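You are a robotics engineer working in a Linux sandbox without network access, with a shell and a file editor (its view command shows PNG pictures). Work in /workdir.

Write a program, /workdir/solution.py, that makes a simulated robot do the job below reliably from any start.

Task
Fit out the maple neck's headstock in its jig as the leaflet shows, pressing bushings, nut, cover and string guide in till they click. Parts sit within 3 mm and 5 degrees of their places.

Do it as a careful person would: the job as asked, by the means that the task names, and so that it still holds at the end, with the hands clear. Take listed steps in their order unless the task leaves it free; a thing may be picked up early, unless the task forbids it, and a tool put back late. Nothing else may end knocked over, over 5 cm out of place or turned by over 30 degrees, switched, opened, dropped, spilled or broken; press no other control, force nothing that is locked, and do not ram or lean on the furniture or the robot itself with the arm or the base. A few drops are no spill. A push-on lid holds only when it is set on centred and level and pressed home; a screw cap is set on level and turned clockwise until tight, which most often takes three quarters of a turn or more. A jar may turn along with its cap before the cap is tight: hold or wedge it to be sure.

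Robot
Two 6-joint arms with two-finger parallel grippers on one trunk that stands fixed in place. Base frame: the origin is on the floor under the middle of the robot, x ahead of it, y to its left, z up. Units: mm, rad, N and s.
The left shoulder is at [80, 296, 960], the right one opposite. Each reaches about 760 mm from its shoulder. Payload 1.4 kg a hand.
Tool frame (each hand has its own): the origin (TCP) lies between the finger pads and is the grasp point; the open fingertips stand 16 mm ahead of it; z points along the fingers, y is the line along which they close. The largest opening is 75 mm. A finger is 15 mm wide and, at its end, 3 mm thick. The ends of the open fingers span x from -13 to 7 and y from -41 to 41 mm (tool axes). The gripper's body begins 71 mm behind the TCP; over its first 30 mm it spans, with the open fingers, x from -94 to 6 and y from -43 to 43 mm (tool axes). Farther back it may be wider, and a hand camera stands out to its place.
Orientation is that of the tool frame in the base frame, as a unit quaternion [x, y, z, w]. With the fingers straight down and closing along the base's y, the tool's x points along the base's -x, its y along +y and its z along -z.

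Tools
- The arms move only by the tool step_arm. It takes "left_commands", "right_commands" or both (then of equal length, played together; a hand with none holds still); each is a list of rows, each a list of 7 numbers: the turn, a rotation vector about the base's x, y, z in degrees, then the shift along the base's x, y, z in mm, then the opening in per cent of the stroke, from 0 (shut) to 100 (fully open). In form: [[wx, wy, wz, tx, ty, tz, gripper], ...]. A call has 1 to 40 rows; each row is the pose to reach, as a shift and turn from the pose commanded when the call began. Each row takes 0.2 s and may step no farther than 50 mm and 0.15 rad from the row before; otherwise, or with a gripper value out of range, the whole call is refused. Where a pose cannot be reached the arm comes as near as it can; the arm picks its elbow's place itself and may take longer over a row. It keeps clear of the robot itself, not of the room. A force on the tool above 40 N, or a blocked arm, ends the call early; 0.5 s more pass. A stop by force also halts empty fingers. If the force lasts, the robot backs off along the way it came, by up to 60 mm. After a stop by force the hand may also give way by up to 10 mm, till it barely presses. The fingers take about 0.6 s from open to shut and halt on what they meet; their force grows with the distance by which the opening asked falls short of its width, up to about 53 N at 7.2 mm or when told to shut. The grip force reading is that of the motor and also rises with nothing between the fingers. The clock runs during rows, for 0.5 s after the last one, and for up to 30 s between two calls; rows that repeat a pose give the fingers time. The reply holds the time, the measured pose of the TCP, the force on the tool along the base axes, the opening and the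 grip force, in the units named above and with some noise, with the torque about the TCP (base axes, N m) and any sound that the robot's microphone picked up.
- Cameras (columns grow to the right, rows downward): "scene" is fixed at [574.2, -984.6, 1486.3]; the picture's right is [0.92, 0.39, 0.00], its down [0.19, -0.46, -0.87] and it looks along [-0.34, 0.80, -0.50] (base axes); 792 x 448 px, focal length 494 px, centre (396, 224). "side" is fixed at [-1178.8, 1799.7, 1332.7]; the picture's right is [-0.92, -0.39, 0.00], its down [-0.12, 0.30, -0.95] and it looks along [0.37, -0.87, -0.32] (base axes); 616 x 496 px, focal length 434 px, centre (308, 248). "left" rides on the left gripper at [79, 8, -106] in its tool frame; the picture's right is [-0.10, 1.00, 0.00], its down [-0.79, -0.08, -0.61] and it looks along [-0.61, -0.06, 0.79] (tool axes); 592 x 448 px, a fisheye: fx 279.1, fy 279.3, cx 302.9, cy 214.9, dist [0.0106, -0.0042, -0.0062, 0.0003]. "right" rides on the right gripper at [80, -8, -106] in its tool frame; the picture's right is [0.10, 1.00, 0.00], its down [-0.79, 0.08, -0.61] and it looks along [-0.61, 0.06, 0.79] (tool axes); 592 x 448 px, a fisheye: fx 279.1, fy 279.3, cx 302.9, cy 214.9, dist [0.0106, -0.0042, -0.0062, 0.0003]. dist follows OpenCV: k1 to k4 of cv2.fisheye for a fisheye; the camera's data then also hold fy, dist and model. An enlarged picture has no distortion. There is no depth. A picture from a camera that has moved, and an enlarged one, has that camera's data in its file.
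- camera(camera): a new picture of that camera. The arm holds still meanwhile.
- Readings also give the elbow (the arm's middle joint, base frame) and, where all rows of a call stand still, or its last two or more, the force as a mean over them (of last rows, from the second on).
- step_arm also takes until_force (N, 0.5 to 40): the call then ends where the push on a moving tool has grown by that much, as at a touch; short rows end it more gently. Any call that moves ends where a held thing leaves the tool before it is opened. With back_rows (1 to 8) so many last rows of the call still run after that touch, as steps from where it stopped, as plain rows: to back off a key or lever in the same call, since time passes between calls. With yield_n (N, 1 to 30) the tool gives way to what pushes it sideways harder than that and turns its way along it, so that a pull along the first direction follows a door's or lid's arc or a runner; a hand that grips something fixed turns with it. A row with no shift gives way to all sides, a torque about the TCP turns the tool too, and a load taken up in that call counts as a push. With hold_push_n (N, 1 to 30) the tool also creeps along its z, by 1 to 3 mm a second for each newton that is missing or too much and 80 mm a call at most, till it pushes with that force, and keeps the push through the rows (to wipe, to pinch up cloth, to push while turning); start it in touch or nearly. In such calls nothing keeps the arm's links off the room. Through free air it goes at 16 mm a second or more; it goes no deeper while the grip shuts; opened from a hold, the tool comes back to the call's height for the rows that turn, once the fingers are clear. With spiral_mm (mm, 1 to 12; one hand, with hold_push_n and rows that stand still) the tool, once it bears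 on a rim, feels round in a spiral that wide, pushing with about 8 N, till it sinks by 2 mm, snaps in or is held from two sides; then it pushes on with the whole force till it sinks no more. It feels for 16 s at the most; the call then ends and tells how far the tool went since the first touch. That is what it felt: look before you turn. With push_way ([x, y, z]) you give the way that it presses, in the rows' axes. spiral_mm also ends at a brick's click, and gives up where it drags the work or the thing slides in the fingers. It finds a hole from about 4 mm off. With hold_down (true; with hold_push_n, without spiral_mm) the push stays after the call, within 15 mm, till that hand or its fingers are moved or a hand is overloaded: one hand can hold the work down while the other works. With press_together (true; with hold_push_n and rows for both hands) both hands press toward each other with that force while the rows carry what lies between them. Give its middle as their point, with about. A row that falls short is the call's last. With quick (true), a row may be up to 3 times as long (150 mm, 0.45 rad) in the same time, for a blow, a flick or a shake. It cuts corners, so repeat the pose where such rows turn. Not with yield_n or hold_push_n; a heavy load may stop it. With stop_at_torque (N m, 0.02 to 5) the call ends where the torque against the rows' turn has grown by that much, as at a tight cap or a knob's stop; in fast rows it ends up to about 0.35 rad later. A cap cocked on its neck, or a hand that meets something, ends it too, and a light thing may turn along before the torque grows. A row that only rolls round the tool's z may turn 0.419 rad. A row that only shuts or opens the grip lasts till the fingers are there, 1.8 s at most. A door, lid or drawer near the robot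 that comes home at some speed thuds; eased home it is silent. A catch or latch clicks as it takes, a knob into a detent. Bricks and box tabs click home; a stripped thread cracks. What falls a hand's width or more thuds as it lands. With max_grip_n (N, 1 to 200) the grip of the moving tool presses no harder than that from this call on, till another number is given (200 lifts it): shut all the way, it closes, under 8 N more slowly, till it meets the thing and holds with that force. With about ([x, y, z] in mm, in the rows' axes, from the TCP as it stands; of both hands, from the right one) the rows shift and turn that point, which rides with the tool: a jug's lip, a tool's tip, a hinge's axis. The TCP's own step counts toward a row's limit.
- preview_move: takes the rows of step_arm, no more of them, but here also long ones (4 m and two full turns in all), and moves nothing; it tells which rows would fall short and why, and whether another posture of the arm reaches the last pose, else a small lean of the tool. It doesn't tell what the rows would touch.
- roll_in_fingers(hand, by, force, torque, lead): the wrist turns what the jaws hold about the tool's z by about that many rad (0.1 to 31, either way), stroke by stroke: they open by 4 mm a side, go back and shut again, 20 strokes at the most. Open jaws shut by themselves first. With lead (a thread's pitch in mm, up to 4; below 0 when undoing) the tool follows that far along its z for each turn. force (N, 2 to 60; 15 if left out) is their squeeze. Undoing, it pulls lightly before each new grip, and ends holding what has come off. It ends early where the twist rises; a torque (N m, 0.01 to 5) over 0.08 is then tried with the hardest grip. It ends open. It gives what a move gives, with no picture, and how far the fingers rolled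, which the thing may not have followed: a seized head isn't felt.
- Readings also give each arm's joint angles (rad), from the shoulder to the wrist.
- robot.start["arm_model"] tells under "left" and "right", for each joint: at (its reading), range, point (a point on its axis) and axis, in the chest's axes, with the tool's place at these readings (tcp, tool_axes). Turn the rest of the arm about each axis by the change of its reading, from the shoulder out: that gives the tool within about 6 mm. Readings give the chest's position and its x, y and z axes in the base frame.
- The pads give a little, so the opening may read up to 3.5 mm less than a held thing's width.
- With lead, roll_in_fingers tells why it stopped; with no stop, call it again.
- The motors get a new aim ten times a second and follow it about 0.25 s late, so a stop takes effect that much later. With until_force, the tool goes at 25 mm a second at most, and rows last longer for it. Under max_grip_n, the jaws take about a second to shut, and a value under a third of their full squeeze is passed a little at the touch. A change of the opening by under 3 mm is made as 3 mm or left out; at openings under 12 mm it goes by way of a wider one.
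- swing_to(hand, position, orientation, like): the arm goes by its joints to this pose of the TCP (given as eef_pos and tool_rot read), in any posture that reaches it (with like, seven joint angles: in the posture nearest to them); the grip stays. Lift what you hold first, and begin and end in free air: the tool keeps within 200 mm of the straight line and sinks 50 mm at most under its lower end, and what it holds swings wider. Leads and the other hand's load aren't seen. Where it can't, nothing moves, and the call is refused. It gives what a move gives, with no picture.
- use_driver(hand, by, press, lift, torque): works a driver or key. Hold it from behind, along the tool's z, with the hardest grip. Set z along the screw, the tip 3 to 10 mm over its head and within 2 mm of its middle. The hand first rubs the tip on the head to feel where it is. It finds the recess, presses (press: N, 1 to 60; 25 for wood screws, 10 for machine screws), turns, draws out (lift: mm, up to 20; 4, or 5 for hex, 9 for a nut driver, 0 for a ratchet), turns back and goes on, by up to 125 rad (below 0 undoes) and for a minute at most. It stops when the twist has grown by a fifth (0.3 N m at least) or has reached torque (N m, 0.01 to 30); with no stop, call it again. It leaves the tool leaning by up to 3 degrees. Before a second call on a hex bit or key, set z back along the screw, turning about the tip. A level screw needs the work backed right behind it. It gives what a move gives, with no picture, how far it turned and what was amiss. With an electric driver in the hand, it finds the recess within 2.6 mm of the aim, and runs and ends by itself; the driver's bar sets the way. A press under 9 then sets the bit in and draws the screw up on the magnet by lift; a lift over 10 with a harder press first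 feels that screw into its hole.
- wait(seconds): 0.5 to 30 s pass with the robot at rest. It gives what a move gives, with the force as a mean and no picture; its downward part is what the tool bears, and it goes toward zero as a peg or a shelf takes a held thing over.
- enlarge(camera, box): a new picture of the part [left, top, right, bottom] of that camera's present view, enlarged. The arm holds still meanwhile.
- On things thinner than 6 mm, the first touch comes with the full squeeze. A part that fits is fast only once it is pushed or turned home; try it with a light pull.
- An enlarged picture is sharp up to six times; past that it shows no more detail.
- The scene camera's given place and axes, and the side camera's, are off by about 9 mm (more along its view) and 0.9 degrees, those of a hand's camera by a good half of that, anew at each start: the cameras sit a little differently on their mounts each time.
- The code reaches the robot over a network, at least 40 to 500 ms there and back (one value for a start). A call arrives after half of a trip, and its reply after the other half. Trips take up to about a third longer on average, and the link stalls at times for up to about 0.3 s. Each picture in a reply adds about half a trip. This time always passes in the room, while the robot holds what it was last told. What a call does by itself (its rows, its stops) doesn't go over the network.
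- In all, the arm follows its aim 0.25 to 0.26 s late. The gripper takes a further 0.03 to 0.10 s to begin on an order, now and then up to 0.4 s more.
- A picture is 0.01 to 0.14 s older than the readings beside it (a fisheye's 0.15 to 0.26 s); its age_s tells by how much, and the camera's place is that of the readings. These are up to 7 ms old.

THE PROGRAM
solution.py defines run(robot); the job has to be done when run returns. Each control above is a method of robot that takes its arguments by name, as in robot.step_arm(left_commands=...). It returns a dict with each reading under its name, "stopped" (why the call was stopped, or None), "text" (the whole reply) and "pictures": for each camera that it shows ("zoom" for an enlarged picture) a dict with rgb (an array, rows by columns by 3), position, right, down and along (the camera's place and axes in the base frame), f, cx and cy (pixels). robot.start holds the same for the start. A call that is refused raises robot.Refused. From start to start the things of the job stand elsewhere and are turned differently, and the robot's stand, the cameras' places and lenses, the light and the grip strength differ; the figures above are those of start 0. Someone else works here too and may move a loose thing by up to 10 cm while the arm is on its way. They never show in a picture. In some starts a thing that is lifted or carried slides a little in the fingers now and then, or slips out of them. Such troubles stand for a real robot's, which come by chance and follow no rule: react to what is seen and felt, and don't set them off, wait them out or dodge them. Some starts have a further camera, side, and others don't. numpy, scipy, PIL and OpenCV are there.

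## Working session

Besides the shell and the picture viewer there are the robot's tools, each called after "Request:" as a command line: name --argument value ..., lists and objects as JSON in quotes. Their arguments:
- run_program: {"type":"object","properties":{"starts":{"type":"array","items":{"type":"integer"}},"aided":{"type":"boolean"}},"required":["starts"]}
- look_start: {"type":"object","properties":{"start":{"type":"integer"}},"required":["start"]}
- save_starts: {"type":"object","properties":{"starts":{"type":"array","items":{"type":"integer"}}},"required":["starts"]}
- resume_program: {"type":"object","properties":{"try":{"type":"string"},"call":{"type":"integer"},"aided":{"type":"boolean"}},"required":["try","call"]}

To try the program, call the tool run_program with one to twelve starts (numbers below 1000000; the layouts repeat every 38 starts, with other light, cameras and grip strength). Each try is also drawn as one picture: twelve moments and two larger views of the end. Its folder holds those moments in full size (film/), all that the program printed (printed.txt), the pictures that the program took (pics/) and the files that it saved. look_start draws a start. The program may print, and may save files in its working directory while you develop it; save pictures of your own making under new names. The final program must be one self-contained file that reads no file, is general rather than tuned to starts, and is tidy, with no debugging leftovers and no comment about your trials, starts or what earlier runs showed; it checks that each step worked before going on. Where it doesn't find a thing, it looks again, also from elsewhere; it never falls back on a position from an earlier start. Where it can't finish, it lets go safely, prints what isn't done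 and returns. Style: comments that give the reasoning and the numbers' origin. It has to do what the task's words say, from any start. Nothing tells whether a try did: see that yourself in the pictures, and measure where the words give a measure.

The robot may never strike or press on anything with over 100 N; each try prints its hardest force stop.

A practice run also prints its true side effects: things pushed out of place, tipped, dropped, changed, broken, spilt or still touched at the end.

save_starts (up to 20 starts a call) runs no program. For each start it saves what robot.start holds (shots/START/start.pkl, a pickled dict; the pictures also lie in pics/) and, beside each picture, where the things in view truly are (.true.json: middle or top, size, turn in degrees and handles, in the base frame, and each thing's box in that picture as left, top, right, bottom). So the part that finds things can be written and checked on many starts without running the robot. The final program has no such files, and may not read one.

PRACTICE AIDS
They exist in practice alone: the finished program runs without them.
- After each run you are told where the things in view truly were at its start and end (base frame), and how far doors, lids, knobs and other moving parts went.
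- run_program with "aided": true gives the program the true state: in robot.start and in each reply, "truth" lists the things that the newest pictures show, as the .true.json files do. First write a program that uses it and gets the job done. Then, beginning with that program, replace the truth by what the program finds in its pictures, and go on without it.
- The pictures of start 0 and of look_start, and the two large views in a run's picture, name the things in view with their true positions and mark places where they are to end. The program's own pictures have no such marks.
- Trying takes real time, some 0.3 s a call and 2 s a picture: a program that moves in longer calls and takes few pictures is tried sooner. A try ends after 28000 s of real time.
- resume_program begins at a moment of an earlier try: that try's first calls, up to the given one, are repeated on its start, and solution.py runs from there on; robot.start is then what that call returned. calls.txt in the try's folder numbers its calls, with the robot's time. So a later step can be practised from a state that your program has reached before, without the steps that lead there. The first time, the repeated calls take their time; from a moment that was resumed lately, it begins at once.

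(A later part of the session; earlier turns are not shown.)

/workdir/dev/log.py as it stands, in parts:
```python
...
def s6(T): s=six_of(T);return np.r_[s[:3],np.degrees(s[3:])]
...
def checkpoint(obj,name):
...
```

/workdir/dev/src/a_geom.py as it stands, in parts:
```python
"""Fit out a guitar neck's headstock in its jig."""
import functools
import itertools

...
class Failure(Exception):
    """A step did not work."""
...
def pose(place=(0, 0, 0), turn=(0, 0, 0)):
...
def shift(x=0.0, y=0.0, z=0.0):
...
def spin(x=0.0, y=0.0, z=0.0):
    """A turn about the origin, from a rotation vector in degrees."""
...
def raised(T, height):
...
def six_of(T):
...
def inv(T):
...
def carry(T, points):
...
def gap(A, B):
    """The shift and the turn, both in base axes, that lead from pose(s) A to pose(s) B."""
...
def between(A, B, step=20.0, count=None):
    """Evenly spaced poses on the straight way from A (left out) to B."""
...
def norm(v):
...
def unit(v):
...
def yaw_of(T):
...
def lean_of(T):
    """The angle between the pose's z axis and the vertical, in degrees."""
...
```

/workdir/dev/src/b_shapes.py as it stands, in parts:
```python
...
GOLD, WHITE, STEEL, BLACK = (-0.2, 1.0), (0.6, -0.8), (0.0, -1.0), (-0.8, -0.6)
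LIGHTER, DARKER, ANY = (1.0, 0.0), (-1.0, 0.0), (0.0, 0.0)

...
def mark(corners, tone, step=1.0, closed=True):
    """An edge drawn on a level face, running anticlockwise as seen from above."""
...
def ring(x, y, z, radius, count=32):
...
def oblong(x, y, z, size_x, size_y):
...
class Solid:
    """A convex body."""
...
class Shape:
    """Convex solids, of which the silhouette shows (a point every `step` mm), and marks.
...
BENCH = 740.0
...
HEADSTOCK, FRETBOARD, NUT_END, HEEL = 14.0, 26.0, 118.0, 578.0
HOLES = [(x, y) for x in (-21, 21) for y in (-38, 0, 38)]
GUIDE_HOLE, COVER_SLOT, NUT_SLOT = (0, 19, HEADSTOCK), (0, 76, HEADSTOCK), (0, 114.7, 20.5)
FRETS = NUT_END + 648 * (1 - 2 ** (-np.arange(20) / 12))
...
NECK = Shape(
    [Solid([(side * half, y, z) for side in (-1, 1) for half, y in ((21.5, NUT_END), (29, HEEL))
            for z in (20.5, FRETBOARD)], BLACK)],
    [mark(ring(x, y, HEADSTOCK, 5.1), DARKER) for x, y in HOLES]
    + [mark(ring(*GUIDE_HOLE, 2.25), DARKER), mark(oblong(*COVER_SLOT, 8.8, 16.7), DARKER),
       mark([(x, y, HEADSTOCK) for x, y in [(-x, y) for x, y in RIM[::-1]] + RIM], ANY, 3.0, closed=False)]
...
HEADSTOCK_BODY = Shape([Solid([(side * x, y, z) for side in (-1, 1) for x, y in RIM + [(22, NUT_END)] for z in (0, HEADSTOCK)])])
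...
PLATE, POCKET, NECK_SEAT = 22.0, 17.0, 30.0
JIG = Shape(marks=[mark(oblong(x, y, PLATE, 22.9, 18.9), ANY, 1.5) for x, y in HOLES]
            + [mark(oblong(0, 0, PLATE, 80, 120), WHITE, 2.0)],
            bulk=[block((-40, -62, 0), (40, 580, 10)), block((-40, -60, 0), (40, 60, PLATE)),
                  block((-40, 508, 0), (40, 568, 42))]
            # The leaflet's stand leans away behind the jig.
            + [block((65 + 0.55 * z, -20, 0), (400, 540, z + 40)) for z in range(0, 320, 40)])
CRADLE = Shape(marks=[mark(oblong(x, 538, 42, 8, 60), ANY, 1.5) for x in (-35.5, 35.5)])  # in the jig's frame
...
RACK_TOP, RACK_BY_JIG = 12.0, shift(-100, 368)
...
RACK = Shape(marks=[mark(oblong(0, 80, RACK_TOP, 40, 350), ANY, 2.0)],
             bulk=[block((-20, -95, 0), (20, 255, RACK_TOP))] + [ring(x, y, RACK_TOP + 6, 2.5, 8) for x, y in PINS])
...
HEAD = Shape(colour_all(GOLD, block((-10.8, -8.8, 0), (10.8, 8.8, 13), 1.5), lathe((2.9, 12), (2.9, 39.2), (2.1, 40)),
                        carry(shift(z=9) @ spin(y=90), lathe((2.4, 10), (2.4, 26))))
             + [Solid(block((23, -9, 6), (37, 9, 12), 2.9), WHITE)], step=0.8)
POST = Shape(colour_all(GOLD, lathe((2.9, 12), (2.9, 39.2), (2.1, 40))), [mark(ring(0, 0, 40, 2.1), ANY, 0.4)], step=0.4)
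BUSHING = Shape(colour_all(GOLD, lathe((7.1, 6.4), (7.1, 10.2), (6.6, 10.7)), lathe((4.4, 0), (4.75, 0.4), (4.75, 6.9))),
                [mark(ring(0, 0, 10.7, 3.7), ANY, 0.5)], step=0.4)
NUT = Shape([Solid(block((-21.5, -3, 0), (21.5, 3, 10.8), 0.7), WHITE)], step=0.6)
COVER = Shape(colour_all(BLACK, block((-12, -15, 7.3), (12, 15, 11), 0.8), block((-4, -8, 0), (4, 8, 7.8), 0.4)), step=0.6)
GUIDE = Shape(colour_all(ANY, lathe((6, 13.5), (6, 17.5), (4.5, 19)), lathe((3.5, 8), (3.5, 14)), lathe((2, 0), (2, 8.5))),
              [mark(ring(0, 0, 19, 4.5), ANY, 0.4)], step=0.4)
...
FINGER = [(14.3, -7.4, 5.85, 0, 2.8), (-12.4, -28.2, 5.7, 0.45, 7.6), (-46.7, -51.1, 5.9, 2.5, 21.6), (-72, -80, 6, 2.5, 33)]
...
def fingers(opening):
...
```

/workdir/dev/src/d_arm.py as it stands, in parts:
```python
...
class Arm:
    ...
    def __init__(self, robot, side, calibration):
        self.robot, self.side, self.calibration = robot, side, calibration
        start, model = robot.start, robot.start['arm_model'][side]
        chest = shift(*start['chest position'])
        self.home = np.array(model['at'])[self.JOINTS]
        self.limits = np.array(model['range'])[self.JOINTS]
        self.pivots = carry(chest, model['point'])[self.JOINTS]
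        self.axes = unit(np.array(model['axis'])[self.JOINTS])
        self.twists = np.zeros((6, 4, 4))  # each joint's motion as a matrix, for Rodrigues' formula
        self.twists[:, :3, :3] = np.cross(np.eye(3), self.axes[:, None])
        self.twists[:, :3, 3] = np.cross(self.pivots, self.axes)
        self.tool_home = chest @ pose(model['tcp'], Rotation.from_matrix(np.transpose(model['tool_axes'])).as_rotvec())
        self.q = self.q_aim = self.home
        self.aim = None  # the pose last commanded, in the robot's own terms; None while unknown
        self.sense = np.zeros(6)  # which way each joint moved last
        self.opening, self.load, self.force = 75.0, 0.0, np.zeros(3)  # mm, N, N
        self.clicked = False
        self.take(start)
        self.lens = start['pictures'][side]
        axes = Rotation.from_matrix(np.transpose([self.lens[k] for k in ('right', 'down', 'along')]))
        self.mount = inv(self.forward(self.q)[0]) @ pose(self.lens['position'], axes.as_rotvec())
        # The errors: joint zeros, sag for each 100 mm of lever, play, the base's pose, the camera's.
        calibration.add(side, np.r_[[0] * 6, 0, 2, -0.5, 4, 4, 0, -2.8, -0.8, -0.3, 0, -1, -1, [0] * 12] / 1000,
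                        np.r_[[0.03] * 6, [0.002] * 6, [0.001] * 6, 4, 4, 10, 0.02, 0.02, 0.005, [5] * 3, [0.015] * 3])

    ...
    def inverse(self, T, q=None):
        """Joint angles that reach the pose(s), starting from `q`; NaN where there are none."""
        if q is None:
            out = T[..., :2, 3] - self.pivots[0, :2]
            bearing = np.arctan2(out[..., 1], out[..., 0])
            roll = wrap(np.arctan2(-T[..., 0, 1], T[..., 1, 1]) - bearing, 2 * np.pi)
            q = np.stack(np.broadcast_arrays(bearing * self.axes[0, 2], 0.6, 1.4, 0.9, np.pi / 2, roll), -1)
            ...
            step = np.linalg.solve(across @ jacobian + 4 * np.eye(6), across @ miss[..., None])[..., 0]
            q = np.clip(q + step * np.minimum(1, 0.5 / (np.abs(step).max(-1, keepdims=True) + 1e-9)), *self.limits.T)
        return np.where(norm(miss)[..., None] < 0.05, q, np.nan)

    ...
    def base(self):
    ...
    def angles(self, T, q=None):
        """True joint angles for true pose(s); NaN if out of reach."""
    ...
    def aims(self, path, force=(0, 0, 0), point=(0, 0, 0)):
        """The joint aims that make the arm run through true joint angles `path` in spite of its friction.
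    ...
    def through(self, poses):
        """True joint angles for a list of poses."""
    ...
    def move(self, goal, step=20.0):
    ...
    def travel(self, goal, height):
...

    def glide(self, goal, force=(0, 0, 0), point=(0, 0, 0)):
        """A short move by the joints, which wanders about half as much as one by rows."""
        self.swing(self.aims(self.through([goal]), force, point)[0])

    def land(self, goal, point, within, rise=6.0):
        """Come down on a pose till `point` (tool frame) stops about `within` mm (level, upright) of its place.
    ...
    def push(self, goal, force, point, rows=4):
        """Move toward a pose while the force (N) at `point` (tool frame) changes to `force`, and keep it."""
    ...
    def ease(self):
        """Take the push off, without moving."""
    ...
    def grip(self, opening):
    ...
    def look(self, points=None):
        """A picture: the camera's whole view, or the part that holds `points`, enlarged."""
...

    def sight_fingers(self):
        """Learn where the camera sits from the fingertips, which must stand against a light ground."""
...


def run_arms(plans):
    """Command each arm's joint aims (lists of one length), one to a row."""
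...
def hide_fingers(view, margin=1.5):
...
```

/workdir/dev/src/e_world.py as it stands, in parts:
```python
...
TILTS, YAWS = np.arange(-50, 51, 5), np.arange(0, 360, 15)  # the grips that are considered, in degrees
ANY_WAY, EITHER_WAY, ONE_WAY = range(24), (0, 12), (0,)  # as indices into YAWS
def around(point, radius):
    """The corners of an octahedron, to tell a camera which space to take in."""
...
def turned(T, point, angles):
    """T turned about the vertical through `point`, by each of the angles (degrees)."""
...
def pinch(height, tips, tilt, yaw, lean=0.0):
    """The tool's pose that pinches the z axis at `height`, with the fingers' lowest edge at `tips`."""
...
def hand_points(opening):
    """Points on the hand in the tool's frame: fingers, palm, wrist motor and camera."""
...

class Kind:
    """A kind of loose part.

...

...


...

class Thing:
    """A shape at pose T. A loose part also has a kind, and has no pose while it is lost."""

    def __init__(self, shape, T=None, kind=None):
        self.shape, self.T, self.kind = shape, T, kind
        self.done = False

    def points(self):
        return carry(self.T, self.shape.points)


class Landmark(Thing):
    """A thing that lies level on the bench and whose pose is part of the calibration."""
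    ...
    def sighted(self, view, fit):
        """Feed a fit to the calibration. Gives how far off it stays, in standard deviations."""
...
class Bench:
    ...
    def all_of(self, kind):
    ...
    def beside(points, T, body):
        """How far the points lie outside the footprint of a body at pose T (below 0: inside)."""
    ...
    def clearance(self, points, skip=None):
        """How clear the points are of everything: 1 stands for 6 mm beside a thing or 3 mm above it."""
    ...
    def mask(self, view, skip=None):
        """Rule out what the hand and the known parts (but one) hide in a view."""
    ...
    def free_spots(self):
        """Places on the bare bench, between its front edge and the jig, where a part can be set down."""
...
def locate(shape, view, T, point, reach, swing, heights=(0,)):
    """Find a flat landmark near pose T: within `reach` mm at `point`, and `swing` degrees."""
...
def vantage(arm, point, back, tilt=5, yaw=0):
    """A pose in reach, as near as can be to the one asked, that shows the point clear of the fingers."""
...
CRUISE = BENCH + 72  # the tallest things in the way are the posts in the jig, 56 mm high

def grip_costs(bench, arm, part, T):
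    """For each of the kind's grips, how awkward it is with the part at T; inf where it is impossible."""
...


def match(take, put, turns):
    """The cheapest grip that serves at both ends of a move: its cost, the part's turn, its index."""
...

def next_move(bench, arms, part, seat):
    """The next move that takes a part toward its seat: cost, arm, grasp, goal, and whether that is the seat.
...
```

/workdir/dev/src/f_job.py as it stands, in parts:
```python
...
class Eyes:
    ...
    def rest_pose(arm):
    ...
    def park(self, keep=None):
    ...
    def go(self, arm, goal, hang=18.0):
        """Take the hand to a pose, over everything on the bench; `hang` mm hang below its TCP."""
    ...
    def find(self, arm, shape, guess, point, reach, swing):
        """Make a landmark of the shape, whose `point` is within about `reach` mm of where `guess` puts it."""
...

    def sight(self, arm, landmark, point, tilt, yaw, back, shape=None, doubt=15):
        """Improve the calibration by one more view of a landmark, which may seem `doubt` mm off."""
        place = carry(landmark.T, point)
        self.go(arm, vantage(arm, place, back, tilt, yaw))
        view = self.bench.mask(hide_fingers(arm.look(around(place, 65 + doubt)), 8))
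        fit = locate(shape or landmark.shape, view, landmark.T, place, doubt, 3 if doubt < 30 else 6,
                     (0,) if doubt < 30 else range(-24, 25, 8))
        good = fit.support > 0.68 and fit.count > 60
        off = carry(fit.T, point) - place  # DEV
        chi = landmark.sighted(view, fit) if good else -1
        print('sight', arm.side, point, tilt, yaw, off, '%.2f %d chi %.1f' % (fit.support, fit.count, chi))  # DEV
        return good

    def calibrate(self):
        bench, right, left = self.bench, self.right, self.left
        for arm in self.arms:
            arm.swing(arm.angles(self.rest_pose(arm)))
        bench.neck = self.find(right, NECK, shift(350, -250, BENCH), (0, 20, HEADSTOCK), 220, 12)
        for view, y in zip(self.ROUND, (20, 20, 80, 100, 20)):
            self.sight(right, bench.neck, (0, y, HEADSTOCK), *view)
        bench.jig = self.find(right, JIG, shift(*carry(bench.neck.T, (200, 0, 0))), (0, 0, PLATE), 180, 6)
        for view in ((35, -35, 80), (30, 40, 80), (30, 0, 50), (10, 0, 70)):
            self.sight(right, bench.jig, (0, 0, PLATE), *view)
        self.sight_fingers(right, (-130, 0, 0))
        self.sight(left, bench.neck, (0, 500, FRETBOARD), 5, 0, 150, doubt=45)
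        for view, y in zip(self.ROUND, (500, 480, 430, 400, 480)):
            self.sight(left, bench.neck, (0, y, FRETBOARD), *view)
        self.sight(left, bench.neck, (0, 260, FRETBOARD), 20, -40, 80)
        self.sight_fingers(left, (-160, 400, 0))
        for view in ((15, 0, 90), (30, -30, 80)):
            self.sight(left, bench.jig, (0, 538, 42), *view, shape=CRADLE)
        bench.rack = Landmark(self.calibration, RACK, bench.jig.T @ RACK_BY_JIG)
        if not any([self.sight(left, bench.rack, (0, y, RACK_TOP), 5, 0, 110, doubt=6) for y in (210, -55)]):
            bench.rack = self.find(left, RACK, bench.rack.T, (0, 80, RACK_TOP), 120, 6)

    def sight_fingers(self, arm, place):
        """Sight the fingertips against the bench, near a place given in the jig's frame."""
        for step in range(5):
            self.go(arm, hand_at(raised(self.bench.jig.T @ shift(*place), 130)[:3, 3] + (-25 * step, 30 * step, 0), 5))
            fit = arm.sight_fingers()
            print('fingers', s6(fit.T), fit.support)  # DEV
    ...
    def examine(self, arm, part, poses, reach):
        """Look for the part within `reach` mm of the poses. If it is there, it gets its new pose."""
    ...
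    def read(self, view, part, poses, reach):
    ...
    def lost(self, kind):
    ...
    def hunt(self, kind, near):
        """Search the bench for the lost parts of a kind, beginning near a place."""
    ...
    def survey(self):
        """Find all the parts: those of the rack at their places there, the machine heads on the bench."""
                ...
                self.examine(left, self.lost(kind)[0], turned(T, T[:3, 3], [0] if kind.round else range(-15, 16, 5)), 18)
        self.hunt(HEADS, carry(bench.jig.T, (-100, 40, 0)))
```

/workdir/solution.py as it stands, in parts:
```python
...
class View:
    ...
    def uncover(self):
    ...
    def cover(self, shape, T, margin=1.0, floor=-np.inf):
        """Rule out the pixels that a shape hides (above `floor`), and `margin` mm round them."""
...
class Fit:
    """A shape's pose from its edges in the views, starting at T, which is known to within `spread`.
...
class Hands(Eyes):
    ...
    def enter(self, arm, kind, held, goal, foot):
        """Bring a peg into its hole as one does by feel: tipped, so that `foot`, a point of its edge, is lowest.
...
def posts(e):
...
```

```bash
cd /workdir; python3 - <<'E'
def edit(p,pairs):
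    s=open(p).read()
    for a,b in pairs:
        assert s.count(a)==1,(p,a,s.count(a))
        s=s.replace(a,b)
    open(p,'w').write(s)
edit('dev/src/a_geom.py',[("import functools\n","import dataclasses\nimport functools\n"),
("LIGHTER, DARKER, ANY","LIGHTER, DARKER, ANY") ][:1])
edit('dev/src/d_arm.py',[("""            q = np.clip(q + step * np.minimum(1, 0.5 / (np.abs(step).max(-1, keepdims=True) + 1e-9)), *self.limits.T)
""","""            q = q + step * np.minimum(1, 0.5 / (np.abs(step).max(-1, keepdims=True) + 1e-9))
            q = np.clip(q, *(self.limits + (-0.1, 0.1)).T)  # true angles may lie beyond the read ones
"""),
("        self.clicked = False\n","        self.held = None  # the pose, in the tool's frame, of what the hand holds\n        self.clicked = False\n"),
("""    def glide(self, goal, force=(0, 0, 0), point=(0, 0, 0)):""","    def glide(self, goal):"),
("self.through([goal]), force, point)[0])","self.through([goal]))[0])"),
])
edit('dev/src/b_shapes.py',[("GUIDE_HOLE, COVER_SLOT, NUT_SLOT = (0, 19, HEADSTOCK), (0, 76, HEADSTOCK), (0, 114.7, 20.5)",
"GUIDE_HOLE, COVER_SLOT, NUT_SLOT = (0, 19), (0, 76), (0, 114.7)"),
("ring(*GUIDE_HOLE, 2.25), DARKER), mark(oblong(*COVER_SLOT, 8.8, 16.7)","ring(*GUIDE_HOLE, HEADSTOCK, 2.25), DARKER), mark(oblong(*COVER_SLOT, HEADSTOCK, 8.8, 16.7)")])
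p='dev/src/e_world.py';s=open(p).read()
a=s.index("class Kind:");b=s.index("class Thing:")
s=s[:a]+'''@dataclasses.dataclass(eq=False)
class Kind:
    """A kind of loose part. Heights are in the part's own frame."""

    name: str
    shape: Shape
    tone: tuple  # its colour and
    size: int  # its breadth, for spotting it from afar
    width: float  # It is pinched where it is this wide,
    height: float  # at this height,
    tips: float  # with the fingers reaching down to here,
    grips: tuple  # and closing at one of these yaws.
    entry: float  # how far it goes into its hole
    over: float  # how far above its seat it first meets something: the hole's rim or the post's tip
    feet: list  # It enters with one of these points of its lower edge first,
    inside: float  # aimed this far inside the hole,
    tip: float  # tipped by so many degrees,
    sunk: float  # and has entered once it is this far down.
    press: float = None  # the opening of the fingers whose tips can press it home; None if it sits loose
    round: bool = False

    def __post_init__(self):
        self.opening, self.top = self.width + 10, self.shape.points[:, 2].max()
        self.radius = norm(self.shape.points - (0, 0, self.height / 2)).max()
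        self.grasps = np.array([[pinch(self.height, self.tips, tilt, yaw) for yaw in YAWS] for tilt in TILTS])
        self.barred = np.where(np.isin(range(len(YAWS)), self.grips), 0, np.inf)
        self.turns = ANY_WAY if self.round else ONE_WAY


HEADS = Kind('machine head', HEAD, GOLD, 31, width=5.8, height=28, tips=20, grips=ANY_WAY, entry=5, over=5,
             feet=[(-10.8, 8.8, 0), (-10.8, -8.8, 0)], inside=3.5, tip=8, sunk=3.0)
BUSHINGS = Kind('bushing', BUSHING, GOLD, 31, width=14.2, height=8.5, tips=4.8, grips=ANY_WAY, entry=6.1, over=19.1,
                feet=ring(0, 0, 0, 3.2, 6), inside=1.8, tip=12, sunk=4.0, press=8.5, round=True)
NUTS = Kind('nut', NUT, WHITE, 21, width=6, height=8.5, tips=6, grips=EITHER_WAY, entry=4.8, over=4.8,
            feet=[(0, 3, 0)], inside=2, tip=5, sunk=2.0, press=0)
COVERS = Kind('truss rod cover', COVER, BLACK, 45, width=30, height=9.2, tips=6.8, grips=EITHER_WAY, entry=7.2, over=7.2,
              feet=oblong(0, 0, 0, 8, 16), inside=3, tip=12, sunk=3.2, press=0)
GUIDES = Kind('string guide', GUIDE, STEEL, 21, width=12, height=15.5, tips=11, grips=ANY_WAY, entry=7.3, over=7.3,
              feet=ring(0, 0, 0, 2, 6), inside=1.6, tip=15, sunk=3.2, press=0, round=True)


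'''+s[b:]
s=s.replace('''    """A shape at pose T. A loose part also has a kind, and has no pose while it is lost."""
''','''    """A shape at pose T. A part also has a kind, and has no pose while it is lost or in a hand."""
''').replace("        self.done = False\n","        self.seat = None  # once it is fitted: its pose in the frame of the jig or the neck\n")
s=s.replace('''
    def points(self):
        return carry(self.T, self.shape.points)
''','')
a=s.index("def grip_costs(");b=s.index("def match(")
s=s[:a]+'''def awkwardness(bench, arm, part, tools, height):
    """How near each tool pose is to the arm's stops and to things other than the part; inf if it won't do."""
    room = np.minimum(arm.room(tools), arm.room(raised(tools, max(0, CRUISE - height) + 10)))
    clear = np.zeros(room.shape)
    if room.max() > 0.04:
        reached = tools[room > 0.04]
        points = hand_points(part.kind.opening) @ np.swapaxes(reached[:, :3, :3], 1, 2) + reached[:, None, :3, 3]
        clear[room > 0.04] = bench.clearance(points, part).min(1)
    return np.where(clear > 0.15, 3 * np.maximum(0, 1 - room / 0.25) ** 2 + 3 * np.maximum(0, 1 - clear) ** 2, np.inf)


def grip_costs(bench, arm, part, T):
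    """For each of the kind's grips, how bad it is with the part at T."""
    tools = T @ part.kind.grasps
    tilt = np.degrees(np.arcsin(-tools[..., 2, 0]))  # a level camera judges distance badly
    lean = np.degrees(np.arcsin(tools[..., 2, 1]))
    facing = np.cross(tools[..., :3, 1], (0, 0, 1))[..., :2] @ unit(T[:2, 3] - arm.pivots[0, :2])  # 1: straight out
    cost = awkwardness(bench, arm, part, tools, T[2, 3]) + ((tilt - 5) / 40) ** 2 + (lean / 25) ** 2 + 0.15 * (1 - facing)
    return np.where(tools[..., 2, 2] < -0.5, cost, np.inf)


'''+s[b:]
open(p,'w').write(s)

p='dev/src/f_job.py';s=open(p).read()
a=s.index("    def sight(");b=s.index("    def sight_fingers(")
s=s[:a]+'''    def sight(self, arm, landmark, point, tilt, yaw, back, shape=None, doubt=15):
        """Improve the calibration by one more view of a landmark, which may seem `doubt` mm off."""
        place = carry(landmark.T, point)
        self.go(arm, vantage(arm, place, back, tilt, yaw))
        view = self.bench.mask(hide_fingers(arm.look(around(place, 65 + doubt)), 8))
        fit = locate(shape or landmark.shape, view, landmark.T, place, doubt, 3 if doubt < 30 else 6,
                     (0,) if doubt < 30 else range(-24, 25, 8))
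        good = fit.support > 0.68 and fit.count > 60
        off = carry(fit.T, point) - place  # DEV
        chi = landmark.sighted(view, fit) if good else -1
        print('sight', arm.side, point, tilt, yaw, off, '%.2f %d chi %.1f' % (fit.support, fit.count, chi))  # DEV
        return good and chi < 10

    def study_neck(self, arm, places):
        """Sight the neck from all round, at these places along it. False if it has gone from its place."""
        missed = 0
        for view, y in zip(itertools.cycle(self.ROUND), places):
            seen = self.sight(arm, self.bench.neck, (0, y, HEADSTOCK if y < NUT_END else FRETBOARD), *view)
            missed = 0 if seen else missed + 1
            if missed == 2:
                return False
        return True

    def find_neck(self, guess, swing):
        for _ in range(3):
            self.bench.neck = self.find(self.right, NECK, guess, (0, 20, HEADSTOCK), 220, swing)
            if self.study_neck(self.right, (20, 20, 80, 100, 20, 260)):
                return
            guess, swing = self.bench.neck.T, 30
        raise Failure('the neck is not made out')

    def calibrate(self):
        bench, right, left = self.bench, self.right, self.left
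        for arm in self.arms:
            arm.swing(arm.angles(self.rest_pose(arm)))
        # The headstock lies in front of the right arm, the jig some 200 mm behind it.
        self.find_neck(shift(350, -250, BENCH), 12)
        bench.jig = self.find(right, JIG, shift(*carry(bench.neck.T, (200, 0, 0))), (0, 0, PLATE), 180, 6)
        for view in ((35, -35, 80), (30, 40, 80), (30, 0, 50), (10, 0, 70)):
            self.sight(right, bench.jig, (0, 0, PLATE), *view)
        self.sight_fingers(right, (-130, 0, 0))
        for _ in range(3):
            if (any(self.sight(left, bench.neck, (0, y, FRETBOARD), 5, 0, 150, doubt=45) for y in (500, 460))
                    and self.study_neck(left, (500, 480, 430, 400, 480, 260))):
                break
            self.find_neck(bench.neck.T, 30)
        else:
            raise Failure("the left camera does not make out the neck")
        self.sight_fingers(left, (-160, 400, 0))
        for view in ((15, 0, 90), (30, -30, 80)):
            self.sight(left, bench.jig, (0, 538, 42), *view, shape=CRADLE)
        bench.rack = Landmark(self.calibration, RACK, bench.jig.T @ RACK_BY_JIG)
        if not any([self.sight(left, bench.rack, (0, y, RACK_TOP), 5, 0, 110, doubt=6) for y in (210, -55)]):
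            bench.rack = self.find(left, RACK, bench.rack.T, (0, 80, RACK_TOP), 120, 6)

'''+s[b:]
s=s.replace('''        self.hunt(HEADS, carry(bench.jig.T, (-100, 40, 0)))
''','''        self.hunt(HEADS, carry(bench.jig.T, (-100, 40, 0)))
        for kind, y, _ in places[:4]:
            self.hunt(kind, carry(bench.rack.T, (0, y, 0)))
''')
open(p,'w').write(s)
E
cat > dev/src/g_hands.py <<'E'

# --------------------------------------------------------------------------- handling

DOWN = np.array([0.0, 0.0, -1.0])


class Entry:
    """The way of a peg into its hole, as one finds it by feel: tipped, so that `foot`, a point of its edge, is lowest.

    That point dips into the hole from some mm off and is slid against the hole's wall, which
    lines the peg up. Then the peg is set upright and sinks. A bushing goes onto its post the
    same way, with the edge of its bore.
    """

    def __init__(self, arm, kind, goal, foot):
        self.arm, self.kind, self.goal, self.foot = arm, kind, goal, np.array(foot, float)
        self.low = goal[:3, :3] @ unit(self.foot if kind.round else np.sign(self.foot))
        self.way = -self.low if kind is BUSHINGS else self.low
        self.rim = carry(goal, foot) - kind.over * DOWN

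    def tool(self, inside, depth, tip):
        """The tool's pose with the foot so far inside the rim and below it, and the peg tipped so far."""
        turn = pose(turn=np.radians(tip) * np.cross(self.low, DOWN)) @ shift(*-self.goal[:3, 3]) @ self.goal
        return shift(*self.rim - inside * self.way + depth * DOWN) @ turn @ shift(*-self.foot) @ inv(self.arm.held)

    def tell(self, name):  # DEV
        T = inv(self.goal) @ self.arm.tool() @ self.arm.held  # DEV
        print('   %-6s' % name, carry(T, self.foot) - self.foot - (0, 0, self.kind.over), s6(T)[3:])  # DEV

    def run(self):
        """The forces (N) are just enough to move the parts, which slide easily, past the joints' friction."""
        arm, kind, point = self.arm, self.kind, carry(self.arm.held, self.foot)
        arm.land(self.tool(kind.inside, -2, kind.tip), point, (kind.inside / 2, 1.8))
        self.tell('land')  # DEV
        arm.push(raised(arm.tool(), self.rim[2] - carry(arm.tool(), point)[2] - 1), 1.2 * DOWN, point, 3)
        self.tell('touch')  # DEV
        arm.push(self.tool(0, 2, kind.tip), 2 * DOWN + 1.6 * self.way, point)
        self.tell('slide')  # DEV
        arm.push(self.tool(0, 3, 0), 3 * DOWN + 1.1 * self.way, point, 5)
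        self.tell('right')  # DEV
        arm.push(self.tool(0, 5, 0), 4 * DOWN, point, 3)
        self.tell('sink')  # DEV


class Hands(Eyes):
    """Picks parts up, puts them down and fits them."""

    def pick(self, arm, part, grasp):
        """Take a part. False if it lies otherwise than was thought, so that the grip must be chosen anew."""
        kind, thought = part.kind, part.T
        arm.opening = kind.opening
        self.go(arm, raised(part.T @ grasp, kind.top - kind.tips + 25))
        if not self.examine(arm, part, turned(part.T, part.T[:3, 3], [0] if kind.round else (0, -8, 8)), 10):
            raise Failure(f'the {kind.name} is no longer where it was')
        moved = gap(thought, part.T)
        if norm(moved[:3]) > 5 or norm(moved[3:]) > 0.1:
            return False
        goal, point = part.T @ grasp, carry(inv(grasp), (0, 0, kind.height))
        arm.move(raised(goal, kind.top - kind.tips + 3), 12)
        arm.land(goal, point, (1.4, (kind.height - kind.tips) / 4))
        miss = carry(inv(arm.tool()) @ goal, point) - point
        arm.grip(0)
        arm.held, part.T = shift(miss[0], 0, miss[2]) @ inv(grasp), None  # closing has centred it between the fingers
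        print('   grip', miss, arm.width)  # DEV
        self.check_hold(arm, kind)
        arm.move(raised(arm.tool(), 14), 4)
        return True

    @staticmethod
    def check_hold(arm, kind):
        if not -3.5 < arm.width - kind.width < 1.0:  # the pads give
            raise Failure(f'the {kind.name} is not in the fingers')

    def carry_to(self, arm, kind, goal):
        self.go(arm, goal @ inv(arm.held), max(18, (arm.tool()[:3, :3] @ arm.held[:3, 3]) @ DOWN))
        self.check_hold(arm, kind)

    def regard(self, arm, kind):
        """See how the part sits in the fingers. Gives the view, with that part masked."""
        view = self.bench.mask(arm.look(around(carry(arm.tool() @ arm.held, (0, 0, 0)), 48)))
        T, pinched = view.tool @ arm.held, shift(z=kind.height)
        roll = 0.001 if kind.round else 0.05

        def fit_from(start, spread):
            fit = Fit(kind.shape, [view], start, spread, 2.5, frame=start @ pinched)
            return Fit(kind.shape, [view], fit.T, spread, 1.0, frame=fit.T @ pinched)

        # One picture can't tell a shift along the fingers from one across them. The height of the
        # grip is known well, unless the part has slid down since.
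        fit = fit_from(T, (2, 2, 0.15, 0.06, 0.06, roll))
        print('   held', s6(inv(T @ pinched) @ fit.T @ pinched), '%.2f %d' % (fit.support, fit.count))  # DEV
        if fit.support < 0.7 or norm((fit.T @ pinched - T @ pinched)[:3, 3]) > 2.5:
            slid = [fit_from(raised(T, -drop), (0.6, 0.6, 3, 0.12, 0.12, 2 * roll)) for drop in (0, 3, 6, 9)]
            fit = max([fit] + slid, key=lambda other: other.support - 0.08 * (other is fit))
            print('   SLID', s6(inv(T @ pinched) @ fit.T @ pinched), '%.2f %d' % (fit.support, fit.count))  # DEV
        if fit.support > 0.5:
            arm.held = inv(view.tool) @ fit.T
        return view

    def let_go(self, arm, part):
        """Open the fingers round a part that stands, and back off upward."""
        kind = part.kind
        arm.ease()
        part.T = arm.tool() @ arm.held
        arm.grip(kind.opening)
        arm.held = None
        arm.move(raised(arm.tool(), kind.top - kind.tips + 25), 8)

    def set_down(self, arm, part, goal):
        kind = part.kind
        self.carry_to(arm, kind, raised(goal, 15))
        self.regard(arm, kind)
        arm.push(raised(goal, 3) @ inv(arm.held), (0, 0, 0), arm.held[:3, 3])
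        arm.push(goal @ inv(arm.held), 2 * DOWN, arm.held[:3, 3], 3)
        self.let_go(arm, part)
        part.T = shift(*part.T[:2, 3] - goal[:2, 3]) @ goal

    def aim(self, arm, kind, base, seat):
        """From one picture: the held part's place in the fingers, its seat, and where it must enter."""
        view = self.regard(arm, kind)
        view.cover(kind.shape, view.tool @ arm.held)
        fit = Fit(base.shape, [view], base.T, (1.5, 1.5, 0.6, 0.004, 0.004, 0.005), 3.0)
        print('   base', s6(inv(base.T) @ fit.T), '%.2f %d' % (fit.support, fit.count))  # DEV
        seen = fit.T if fit.support > 0.5 else base.T
        goal = seen @ seat
        if kind is not BUSHINGS:
            return goal, goal
        head = min(self.bench.all_of(HEADS), key=lambda head: norm((head.T - goal)[:3, 3]))
        view.uncover()
        self.bench.mask(view, head).cover(kind.shape, view.tool @ arm.held)
        post = seen @ inv(base.T) @ head.T
        fit = Fit(POST, [view], post, (0.7, 0.7, 0.1, 0.002, 0.002, 0.001), 1.5, seen[2, 3] + HEADSTOCK + 0.5)
        print('   post', s6(inv(post) @ fit.T)[:3], '%.2f %d' % (fit.support, fit.count))  # DEV
        tip = carry(fit.T if fit.support > 0.6 and fit.count > 30 else post, (0, 0, HEADS.top))
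        return goal, shift(*(tip - goal[:3, 3])[:2]) @ goal

    @staticmethod
    def height_over(arm, goal):
        return (inv(goal) @ arm.tool() @ arm.held)[2, 3]

    def thread(self, arm, goal):
        """Bring a bushing down its post and into the hole, pushing the post to the hole's middle if need be."""
        point, entry = arm.held[:3, 3], BUSHINGS.entry
        arm.push(raised(goal, entry - 2) @ inv(arm.held), 2.5 * DOWN, point, 5)
        for way in ring(0, 0, 0, 1, 5)[[0, 2, 4, 1, 3]]:
            print('   thread', s6(inv(goal) @ arm.tool() @ arm.held))  # DEV
            if self.height_over(arm, goal) < entry - 2.5:
                break
            arm.push(raised(goal, entry - 3) @ inv(arm.held), 3 * DOWN + 2 * way, point, 3)
        arm.push(goal @ inv(arm.held), 5 * DOWN, point, 3)
        print('   thread', s6(inv(goal) @ arm.tool() @ arm.held))  # DEV

    @staticmethod
    def press(arm, point):
        """Push down with a point of the tool, harder and harder, till there is a click."""
        goal = raised(arm.tool(), -2)
        # The parts click at 8 to 18 N. From 25 N on, the arm's wrist begins to give way.
        for force in range(8, 24, 3):
            if not arm.clicked:
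                arm.push(goal, force * DOWN, point, 3)
                print('   press', force, carry(arm.tool(), point) - carry(goal, point) + 2 * DOWN, arm.clicked)  # DEV
        arm.push(goal, DOWN, point, 3)

    def insert(self, arm, part, base, seat):
        """Put the held part into its seat, which is given in the base's frame, and let go of it."""
        kind, goal = part.kind, base.T @ seat
        feet = np.array(kind.feet, float)
        tools = np.array([Entry(arm, kind, goal, foot).tool(kind.inside, 0, kind.tip) for foot in feet])
        costs = awkwardness(self.bench, arm, part, tools, goal[2, 3])
        feet = feet[[k for k in np.argsort(costs) if costs[k] <= costs.min() + 1]]
        for attempt, foot in zip(range(12), itertools.cycle(feet)):
            self.carry_to(arm, kind, raised(base.T @ seat, kind.over + 13))
            goal, start = self.aim(arm, kind, base, seat)
            arm.clicked = False
            Entry(arm, kind, start, foot).run()
            self.check_hold(arm, kind)
            depth = kind.over - self.height_over(arm, goal)
            if depth > kind.sunk and kind is BUSHINGS:
                self.thread(arm, goal)
            if depth > kind.sunk and kind.press is not None:
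                self.press(arm, arm.held[:3, 3])
            # The fingers may reach the wood before the part is home. It is safe to let go of one that is well in.
            if arm.clicked or (depth > kind.sunk and (kind.press is None or attempt > 1 or kind is BUSHINGS)
                               and self.height_over(arm, goal) < kind.entry - 2):
                return self.let_go(arm, part)
            if depth < kind.sunk:
                # It rests on the rim, which tells its height in the fingers. The arm gives by 0.5 mm under this push.
                arm.held = arm.held @ shift(z=0.7 * np.clip(depth - 0.5, -2, 2))
            arm.move(raised(goal, kind.over + 6) @ inv(arm.held), 4)
        raise Failure(f'the {kind.name} does not go in')

    def press_home(self, arm, part, seat):
        """With the fingertips, press a part that stands in its hole."""
        kind, tool = part.kind, arm.tool()
        end, back, front = FINGER[0][:3]
        point = np.array([(back + front) / 2 - np.clip(tool[2, 0] / 0.15, -1, 1) * 4.5, 0, end])  # their lower end
        goal = shift(*carry(seat, (0, 0, kind.top + 2)) - carry(tool, point)) @ tool
        arm.grip(kind.opening if kind.press else 0)
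        arm.land(raised(goal, 4), point, (1.0, 1.8))
        arm.grip(kind.press)
        arm.push(raised(arm.tool(), goal[2, 3] - arm.tool()[2, 3]), 2 * DOWN, point, 3)
        self.press(arm, point)
        arm.move(raised(goal, 28), 8)
        arm.grip(kind.opening)

    def lined_up(self, arm, base, point, size):
        """A view of a point of the base, its pose corrected by how the base itself shows in it."""
        view = self.bench.mask(arm.look(around(carry(base.T, point), size)))
        fit = Fit(base.shape, [view], base.T, (2, 2, 0.5, 0.003, 0.003, 0.005), 3.0)
        print('   line', s6(inv(base.T) @ fit.T), '%.2f %d' % (fit.support, fit.count))  # DEV
        view.error = base.T @ inv(fit.T) if fit.support > 0.5 else np.eye(4)
        view.T, view.tool = view.error @ view.T, view.error @ view.tool
        return view

    def is_seated(self, views, part, seat):
        """Whether the views show the part within 2 mm and 4 degrees of its seat. If so, it gets that pose."""
        kind = part.kind
        for view in views:
            view.uncover()
            self.bench.mask(view, part)
        spread = (0.7, 0.7, 0.3 * len(views), 0.015, 0.015, 0.001 if kind.round else 0.03)
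        fit = Fit(kind.shape, views, seat, spread, 1.5, seat[2, 3] + kind.entry + 0.7)
        off = six_of(inv(seat) @ fit.T)
        print('   seated', kind.name, s6(inv(seat) @ fit.T), '%.2f %d' % (fit.support, fit.count))  # DEV
        if fit.support > 0.55 and norm(off[:3]) < 2 and norm(off[3:]) < 0.07:
            part.T = seat @ shift(*off[:2])
            return True
        return False

    def install(self, kind, base, seat):
        """Fit one part of the kind, whatever befalls it on the way."""
        bench, goal, mishap = self.bench, base.T @ seat, f'no {kind.name} is to be found'
        for _ in range(12):
            loose = [part for part in bench.all_of(kind) if part.seat is None and part.T is not None]
            if not loose:
                break
            moves = {part: next_move(bench, self.arms, part, goal) for part in loose}
            # One that stands in the seat's way comes first.
            part = min(loose, key=lambda part: moves[part][0] - 9 * (norm((part.T - goal)[:3, 3]) < 25))
            cost, arm, grasp, end, last = moves[part]
            print('move', kind.name, s6(part.T), 'cost %.2f' % cost, arm.side, s6(end), last, 'tilt %.0f' % lean_of(grasp @ spin(y=180)))  # DEV
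            if np.isinf(cost):
                raise Failure(f'the {kind.name} lies where the hands cannot take it')
            try:
                if not self.pick(arm, part, grasp):
                    continue
                if not last:
                    self.set_down(arm, part, end)
                    continue
                self.insert(arm, part, base, inv(base.T) @ end)
                for _ in range(2):
                    if kind.press is not None and not arm.clicked:
                        view = self.lined_up(arm, base, seat[:3, 3], 48)
                        self.press_home(arm, part, inv(view.error) @ end)
                seen = self.is_seated([self.lined_up(arm, base, seat[:3, 3], 48)], part, end)
                if arm.clicked if kind.press is not None else seen:
                    part.T, part.seat = part.T if seen else end, inv(base.T) @ end
                    return
                raise Failure(f'the {kind.name} is not home')
            except Failure as failure:
                mishap = str(failure)
                print('MISHAP', mishap)  # DEV
                self.recover(arm, part)
        raise Failure(mishap)

    def recover(self, arm, part):
        """After a mishap: put down what the hand still holds, raise it, and look for the part."""
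        kind, place = part.kind, arm.tool()[:3, 3]
        if arm.held is not None and arm.width > 1:
            arm.move(raised(arm.tool(), 25), 5)
            spot = min(self.bench.free_spots(), key=lambda spot: abs(norm(spot - arm.pivots[0]) - 400))
            self.set_down(arm, part, shift(*spot) @ spin(z=yaw_of(arm.tool() @ arm.held)))
            return
        arm.held, part.T = None, None
        arm.move(raised(arm.tool(), 30), 8)
        arm.grip(kind.opening)
        self.hunt(kind, place)
E
cat > dev/src/h_neck.py <<'E'

# --------------------------------------------------------------------------- carrying the neck

NECK_OPENING = 62.0


def neck_grip(bench, arm, places, side, ends):
    """The best grip (tool pose in the neck's frame) across the neck, at one of the places along it.

    It must serve at both `ends` of the move. A far jig is reached only with the fingers slanting
    outward: leaning, which the neck's round back suits, or tilted along it and skewed.
    """
    grid = np.array(list(itertools.product(places, range(-10, 36, 5), (0, 8, 16), range(0, 21, 5))))
    grips = np.array([shift(y=y) @ pinch(20, max(8, 2.5 + 31 * np.sin(np.radians(lean))), tilt, side * (90 - skew), -side * lean)
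                      for y, tilt, skew, lean in grid])
    room = np.min([arm.room(raised(T, up) @ grips) for T in ends for up in (0, CRUISE - T[2, 3])], 0)
    tools = np.array([T @ grips for T in ends])
    points = hand_points(NECK_OPENING) @ np.swapaxes(tools[..., :3, :3], -1, -2) + tools[..., None, :3, 3]
    clear = bench.clearance(points, bench.neck).min((0, 2))
    cost = (3 * np.maximum(0, 1 - room / 0.3) ** 2 + 3 * np.maximum(0, 1 - clear) ** 2
            + (((grid - (places[0], 0, 0, 0)) / (150, 50, 14, 20)) ** 2).sum(1))
    if cost.min() > 20:
        raise Failure(f'the {arm.side} arm has no grip on the neck')
    print('neck grip', arm.side, grid[cost.argmin()], cost.min(), room[cost.argmin()], clear[cost.argmin()])  # DEV
    return grips[cost.argmin()]


class NeckCarry:
    """Both hands take the neck from the bench to the jig."""

    POSTS = POCKET + HEADS.top - NECK_SEAT  # how far above its seat the neck meets the posts
    LOAD = 2.5  # N on each hand, from how far the arms sink under it

    def __init__(self, eyes):
        self.eyes, self.bench, self.arms = eyes, eyes.bench, eyes.arms
        heads = [head.T for head in self.bench.all_of(HEADS)]
        self.start, self.seat = self.bench.neck.T, raised(self.bench.jig.T, NECK_SEAT)
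        self.seat[:2, 3] = np.mean([carry(T, (0, 0, 30)) for T in heads], 0)[:2]
        # With the neck over the jig, only the buttons show beside it.
        self.buttons = Shape([Solid(carry(inv(self.seat) @ T, HEAD.solids[-1].points), WHITE) for T in heads], step=0.5)
        self.bias = np.zeros((2, 3))  # what each hand's aim has been found to need

    def see(self, arm, T, spread, reach):
        view = hide_fingers(arm.look(around(carry(arm.tool(), (25, 0, 0)), 90)))
        fit = Fit(NECK, [view], T, spread, reach, frame=shift(*view.tool[:3, 3]))
        if fit.support < 0.7:
            fit = locate(NECK, view, T, view.tool[:3, 3], 12, 3, (0, -5, -10) if arm.held is not None else (0,))
        print('   neck', arm.side, s6(inv(view.tool) @ fit.T @ inv(T) @ view.tool), '%.2f %d' % (fit.support, fit.count))  # DEV
        if fit.support < 0.6:
            raise Failure(f'the neck is not at the {arm.side} hand')
        return view, fit.T

    def take(self):
        grips = {arm: neck_grip(self.bench, arm, places, side, (self.start, self.seat))
                 for arm, places, side in zip(self.arms, ((135, 120, 160), (470, 440, 400)), (1, -1))}
        self.eyes.busy = list(self.arms)
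        for arm in self.arms:
            arm.opening = NECK_OPENING
            arm.travel(raised(self.start @ grips[arm], 40), CRUISE + 30)
        seen = {}
        for arm in self.arms:
            seen[arm] = self.see(arm, self.start, (2, 2, 1, 0.005, 0.005, 0.01), 3.0)[1]
            arm.land(seen[arm] @ grips[arm], (0, 0, 0), (1.5, 1.2))
        for arm in self.arms:
            arm.opening, arm.held = 0, inv(arm.tool()) @ seen[arm]
        run_arms({arm: [arm.q_aim] for arm in self.arms})
        print([arm.width for arm in self.arms])  # DEV
        for arm in self.arms:
            self.regard(arm)
            arm.load = self.LOAD

    @staticmethod
    def holds(arm):
        return arm.held is not None and 36 < arm.width < NECK_OPENING - 2

    def regard(self, arm):
        view, T = self.see(arm, arm.tool() @ arm.held, (2, 2, 2, 0.03, 0.05, 0.03), 3.0)
        arm.held = inv(view.tool) @ T
        return view

    def goals(self, T):
        return [shift(*bias) @ T @ inv(arm.held) for arm, bias in zip(self.arms, self.bias)]

    def bring(self, way, step):
        """Carry the neck through a list of poses."""
        plans = {arm: [arm.tool()] for arm in self.arms}
        for T in way:
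            count = max(len(between(plans[arm][-1], goal, step)) for arm, goal in zip(self.arms, self.goals(T)))
            for arm, goal in zip(self.arms, self.goals(T)):
                plans[arm] += between(plans[arm][-1], goal, count=count)
        run_arms({arm: arm.aims(arm.through(poses[1:] + poses[-1:] * 2)) for arm, poses in plans.items()})
        if not all(map(self.holds, self.arms)):
            raise Failure('a hand has lost the neck')

    def glide(self, T):
        for arm, goal in list(zip(self.arms, self.goals(T)))[::-1]:
            arm.glide(goal)

    def misses(self, height):
        """How far the headstock and the left hand are from their places with the neck at `height` over its seat."""
        right, left = self.arms
        view = self.regard(right)
        neck = view.tool @ right.held
        view.cover(HEADSTOCK_BODY, neck)
        fit = Fit(self.buttons, [view], self.seat, (2, 2, 0.7, 0.002, 0.002, 0.003), 4.0)
        seat = fit.T if fit.support > 0.6 and fit.count > 20 else self.seat
        head = (raised(seat, height) - neck)[:3, 3]
        heel = (raised(self.seat, height) @ inv(left.held) - left.tool())[:3, 3]
        heel[1] = head[1]
        print('   miss', height, head, heel, 'buttons', s6(inv(self.seat) @ fit.T), '%.2f %d' % (fit.support, fit.count))  # DEV
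        return np.array([head, heel])

    def settle(self, height, within, rise):
        """Come down to `height` over the seat, again and again, till the holes are about `within` mm of the posts."""
        for count in range(1, 13):
            self.bring([raised(self.seat, height + rise)] * 2 + [raised(self.seat, height + 3)], 4)
            self.glide(raised(self.seat, height))
            miss = self.misses(height)
            if max(norm(miss[0, :2]) / within, abs(miss[0, 2]) / 2.5, abs(miss[1, 0]) / 1.5) < 0.9 + 0.1 * count:
                return
            self.bias = np.clip(self.bias + miss * [[0.75], [1]] / (0.7 + 0.5 * min(count, 5)), -8, 8)

    def run(self):
        """Gives the neck's pose in the jig, where it lies free of the hands."""
        self.take()
        self.bring([raised(self.start, 15)], 5)
        # It crosses 14 mm above the posts.
        high = raised(self.seat, self.POSTS + 14)
        self.bring([raised(self.start, NECK_SEAT + self.POSTS + 14)] * 2, 15)
        for arm in self.arms:
            self.regard(arm)
        self.bring([high], 20)
        self.regard(self.arms[1])
        self.bias += 0.6 * self.misses(self.POSTS + 14)
        for _ in range(8):
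            self.settle(self.POSTS + 3, 1.2, 6)
            self.bring([raised(self.seat, self.POSTS - 8)], 3)
            if self.misses(self.POSTS - 8)[0, 2] > -4.5:
                break
        else:
            raise Failure('the posts do not enter the holes')
        for _ in range(4):
            self.bring([raised(self.seat, 15)], 3)  # the cradle's cheeks stand 12 mm high
            self.settle(3, 0.8, 5)
            for arm in self.arms:
                arm.load = 0
            self.bring([self.seat], 2)
            if self.misses(0)[:, 2].min() > -3:
                self.release()
                return self.seat
            for arm in self.arms:
                arm.load = self.LOAD
        raise Failure('the neck does not come down in the jig')

    def release(self):
        for arm in self.arms:
            arm.opening, arm.load, arm.held = NECK_OPENING, 0, None
        run_arms({arm: [arm.q] * 2 for arm in self.arms})
        for arm in self.arms:
            arm.move(raised(arm.tool(), 50), 10)

    def give_up(self):
        """Lay the neck back where it was taken or, if a hand has lost it, down where it is."""
        if all(map(self.holds, self.arms)):
            now = self.arms[0].tool() @ self.arms[0].held
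            up = self.seat[2, 3] + self.POSTS + 14
            self.bring([raised(now, up - now[2, 3])], 4)
            self.bring([raised(self.start, up - BENCH)] * 2 + [raised(self.start, 10)], 15)
        for arm in filter(self.holds, self.arms):
            arm.load = 0
            place = carry(arm.tool(), (0, 0, 0))
            depth = place[2] - inv(arm.held)[2, 3] - BENCH
            arm.move(raised(arm.tool(), -(depth if self.bench.beside(place, self.seat, JIG.bulk[0]) > 30 else depth - NECK_SEAT)), 4)
        self.release()
E
cat > dev/src/i_run.py <<'E'

# --------------------------------------------------------------------------- the job

# The seats, in the jig's frame and in the neck's. The buttons point outward. The far row comes first.
HEAD_SEATS = [shift(x, y, POCKET) @ spin(z=0 if x > 0 else 180) for x, y in HOLES[::-1]]
NECK_SEATS = {BUSHINGS: [shift(x, y, HEADSTOCK - BUSHINGS.entry) for x, y in HOLES[::-1]],
              NUTS: [shift(*NUT_SLOT, FRETBOARD - NUTS.entry)],
              COVERS: [shift(*COVER_SLOT, HEADSTOCK - COVERS.entry)],
              GUIDES: [shift(*GUIDE_HOLE, HEADSTOCK - GUIDES.entry)]}


class Job(Hands):
    """The leaflet's steps."""

    def views_of(self, base, point):
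        """Two views from different sides, which together tell heights."""
        views = []
        for yaw in (-35, 35):
            self.go(self.right, vantage(self.right, carry(base.T, point), 80, 10, yaw))
            views.append(self.lined_up(self.right, base, point, 80))
        return views

    def fill(self, kind, base, seats, middle):
        """Fit a part in each seat, and check them all together."""
        parts = self.bench.all_of(kind)
        for _ in range(4):
            for seat in seats:
                if not any(part.seat is not None and norm((part.seat - seat)[:3, 3]) < 1 for part in parts):
                    self.install(kind, base, seat)
            views = self.views_of(base, middle)
            astray = [part for part in parts if not self.is_seated(views, part, base.T @ part.seat)]
            if not astray or kind.press is not None:
                return
            for part in astray:
                part.T = part.seat = None
            self.hunt(kind, carry(base.T, middle))
        raise Failure(f'not every {kind.name} stays in its place')

    def fit_heads(self):
        self.fill(HEADS, self.bench.jig, HEAD_SEATS, (0, 0, PLATE))

    def check_neck(self, T):
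        """Measure the neck, which was left at about T, and see that a post stands in each of its holes."""
        bench, arm, middle = self.bench, self.right, (0, 20, HEADSTOCK)
        bench.neck = Thing(NECK, T)
        self.go(arm, vantage(arm, carry(T, middle), 70, 10))
        view = bench.mask(arm.look(around(carry(T, middle), 70)))
        fit = Fit(NECK, [view], T, (3, 3, 1, 0.005, 0.01, 0.01), 3.0)
        print('neck', s6(inv(T) @ fit.T), '%.2f %d' % (fit.support, fit.count))  # DEV
        if fit.support < 0.6 or abs(fit.T[2, 3] - T[2, 3]) > 2.5:
            raise Failure('the neck does not lie in the jig')
        neck = bench.neck.T = fit.T
        view.uncover()
        hide_fingers(view)
        for head in bench.all_of(HEADS):
            post = neck @ shift(z=-NECK_SEAT) @ head.seat
            fit = Fit(POST, [view], post, (1.5, 1.5, 0.3, 0.002, 0.002, 0.002), 2.0, neck[2, 3] + HEADSTOCK + 0.5)
            print('post', s6(inv(post) @ fit.T), '%.2f %d' % (fit.support, fit.count))  # DEV
            if fit.support < 0.5:
                raise Failure('a post does not stand in its hole')
            head.T = fit.T

    def lower_neck(self):
        for attempt in range(4):
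            if attempt:
                self.find_neck(self.bench.neck.T, 30)
                self.fit_heads()
            carrier = NeckCarry(self)
            try:
                T = carrier.run()
            except Failure as failure:
                print('MISHAP', failure)  # DEV
                carrier.give_up()
            else:
                return self.check_neck(T)
        raise Failure('the neck does not go onto the jig')

    def fit_on_neck(self, kind):
        seats = NECK_SEATS[kind]
        self.fill(kind, self.bench.neck, seats, np.mean(seats, 0)[:3, 3])

    def steps(self):
        return [('finding the things', lambda: (self.calibrate(), self.survey())),
                ('the machine heads', self.fit_heads),
                ('the neck', self.lower_neck),
                ('the bushings', lambda: self.fit_on_neck(BUSHINGS)),
                ('the nut', lambda: self.fit_on_neck(NUTS)),
                ('the truss rod cover', lambda: self.fit_on_neck(COVERS)),
                ('the string guide', lambda: self.fit_on_neck(GUIDES))]


def run(robot):
    job = Job(robot)
    steps = job.steps()
    try:
        while steps:
            steps[0][1]()
            checkpoint(job, str(8 - len(steps)))  # DEV
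            steps.pop(0)
    except Failure as failure:
        print(f'Stopped: {failure}. Not done:', ', '.join(name for name, _ in steps))
    job.park()
    if not steps:
        print('The headstock is fitted out.')
E
cat > dev/mk.sh <<'E'
#!/bin/sh
# dev build: sources + optional experiment + logging
cd /workdir; cat dev/src/*.py $@ dev/log.py > solution.py; python3 -c "import ast;ast.parse(open('solution.py').read())"; python3 -m pyflakes solution.py 2>/dev/null
E
sh dev/mk.sh; python3 -c "
exec(open('dev/lib.py').read())
print(HEADS.grasps.shape)"; grep -n "chest \|left_\|heard" dev/log.py
```

```text
(21, 24, 4, 4)
15:                t=[l for l in r['text'].split('\n') if not l.startswith(('time_s','left_','right_','chest ','left joints','right joints','left joint','right joint'))]
```

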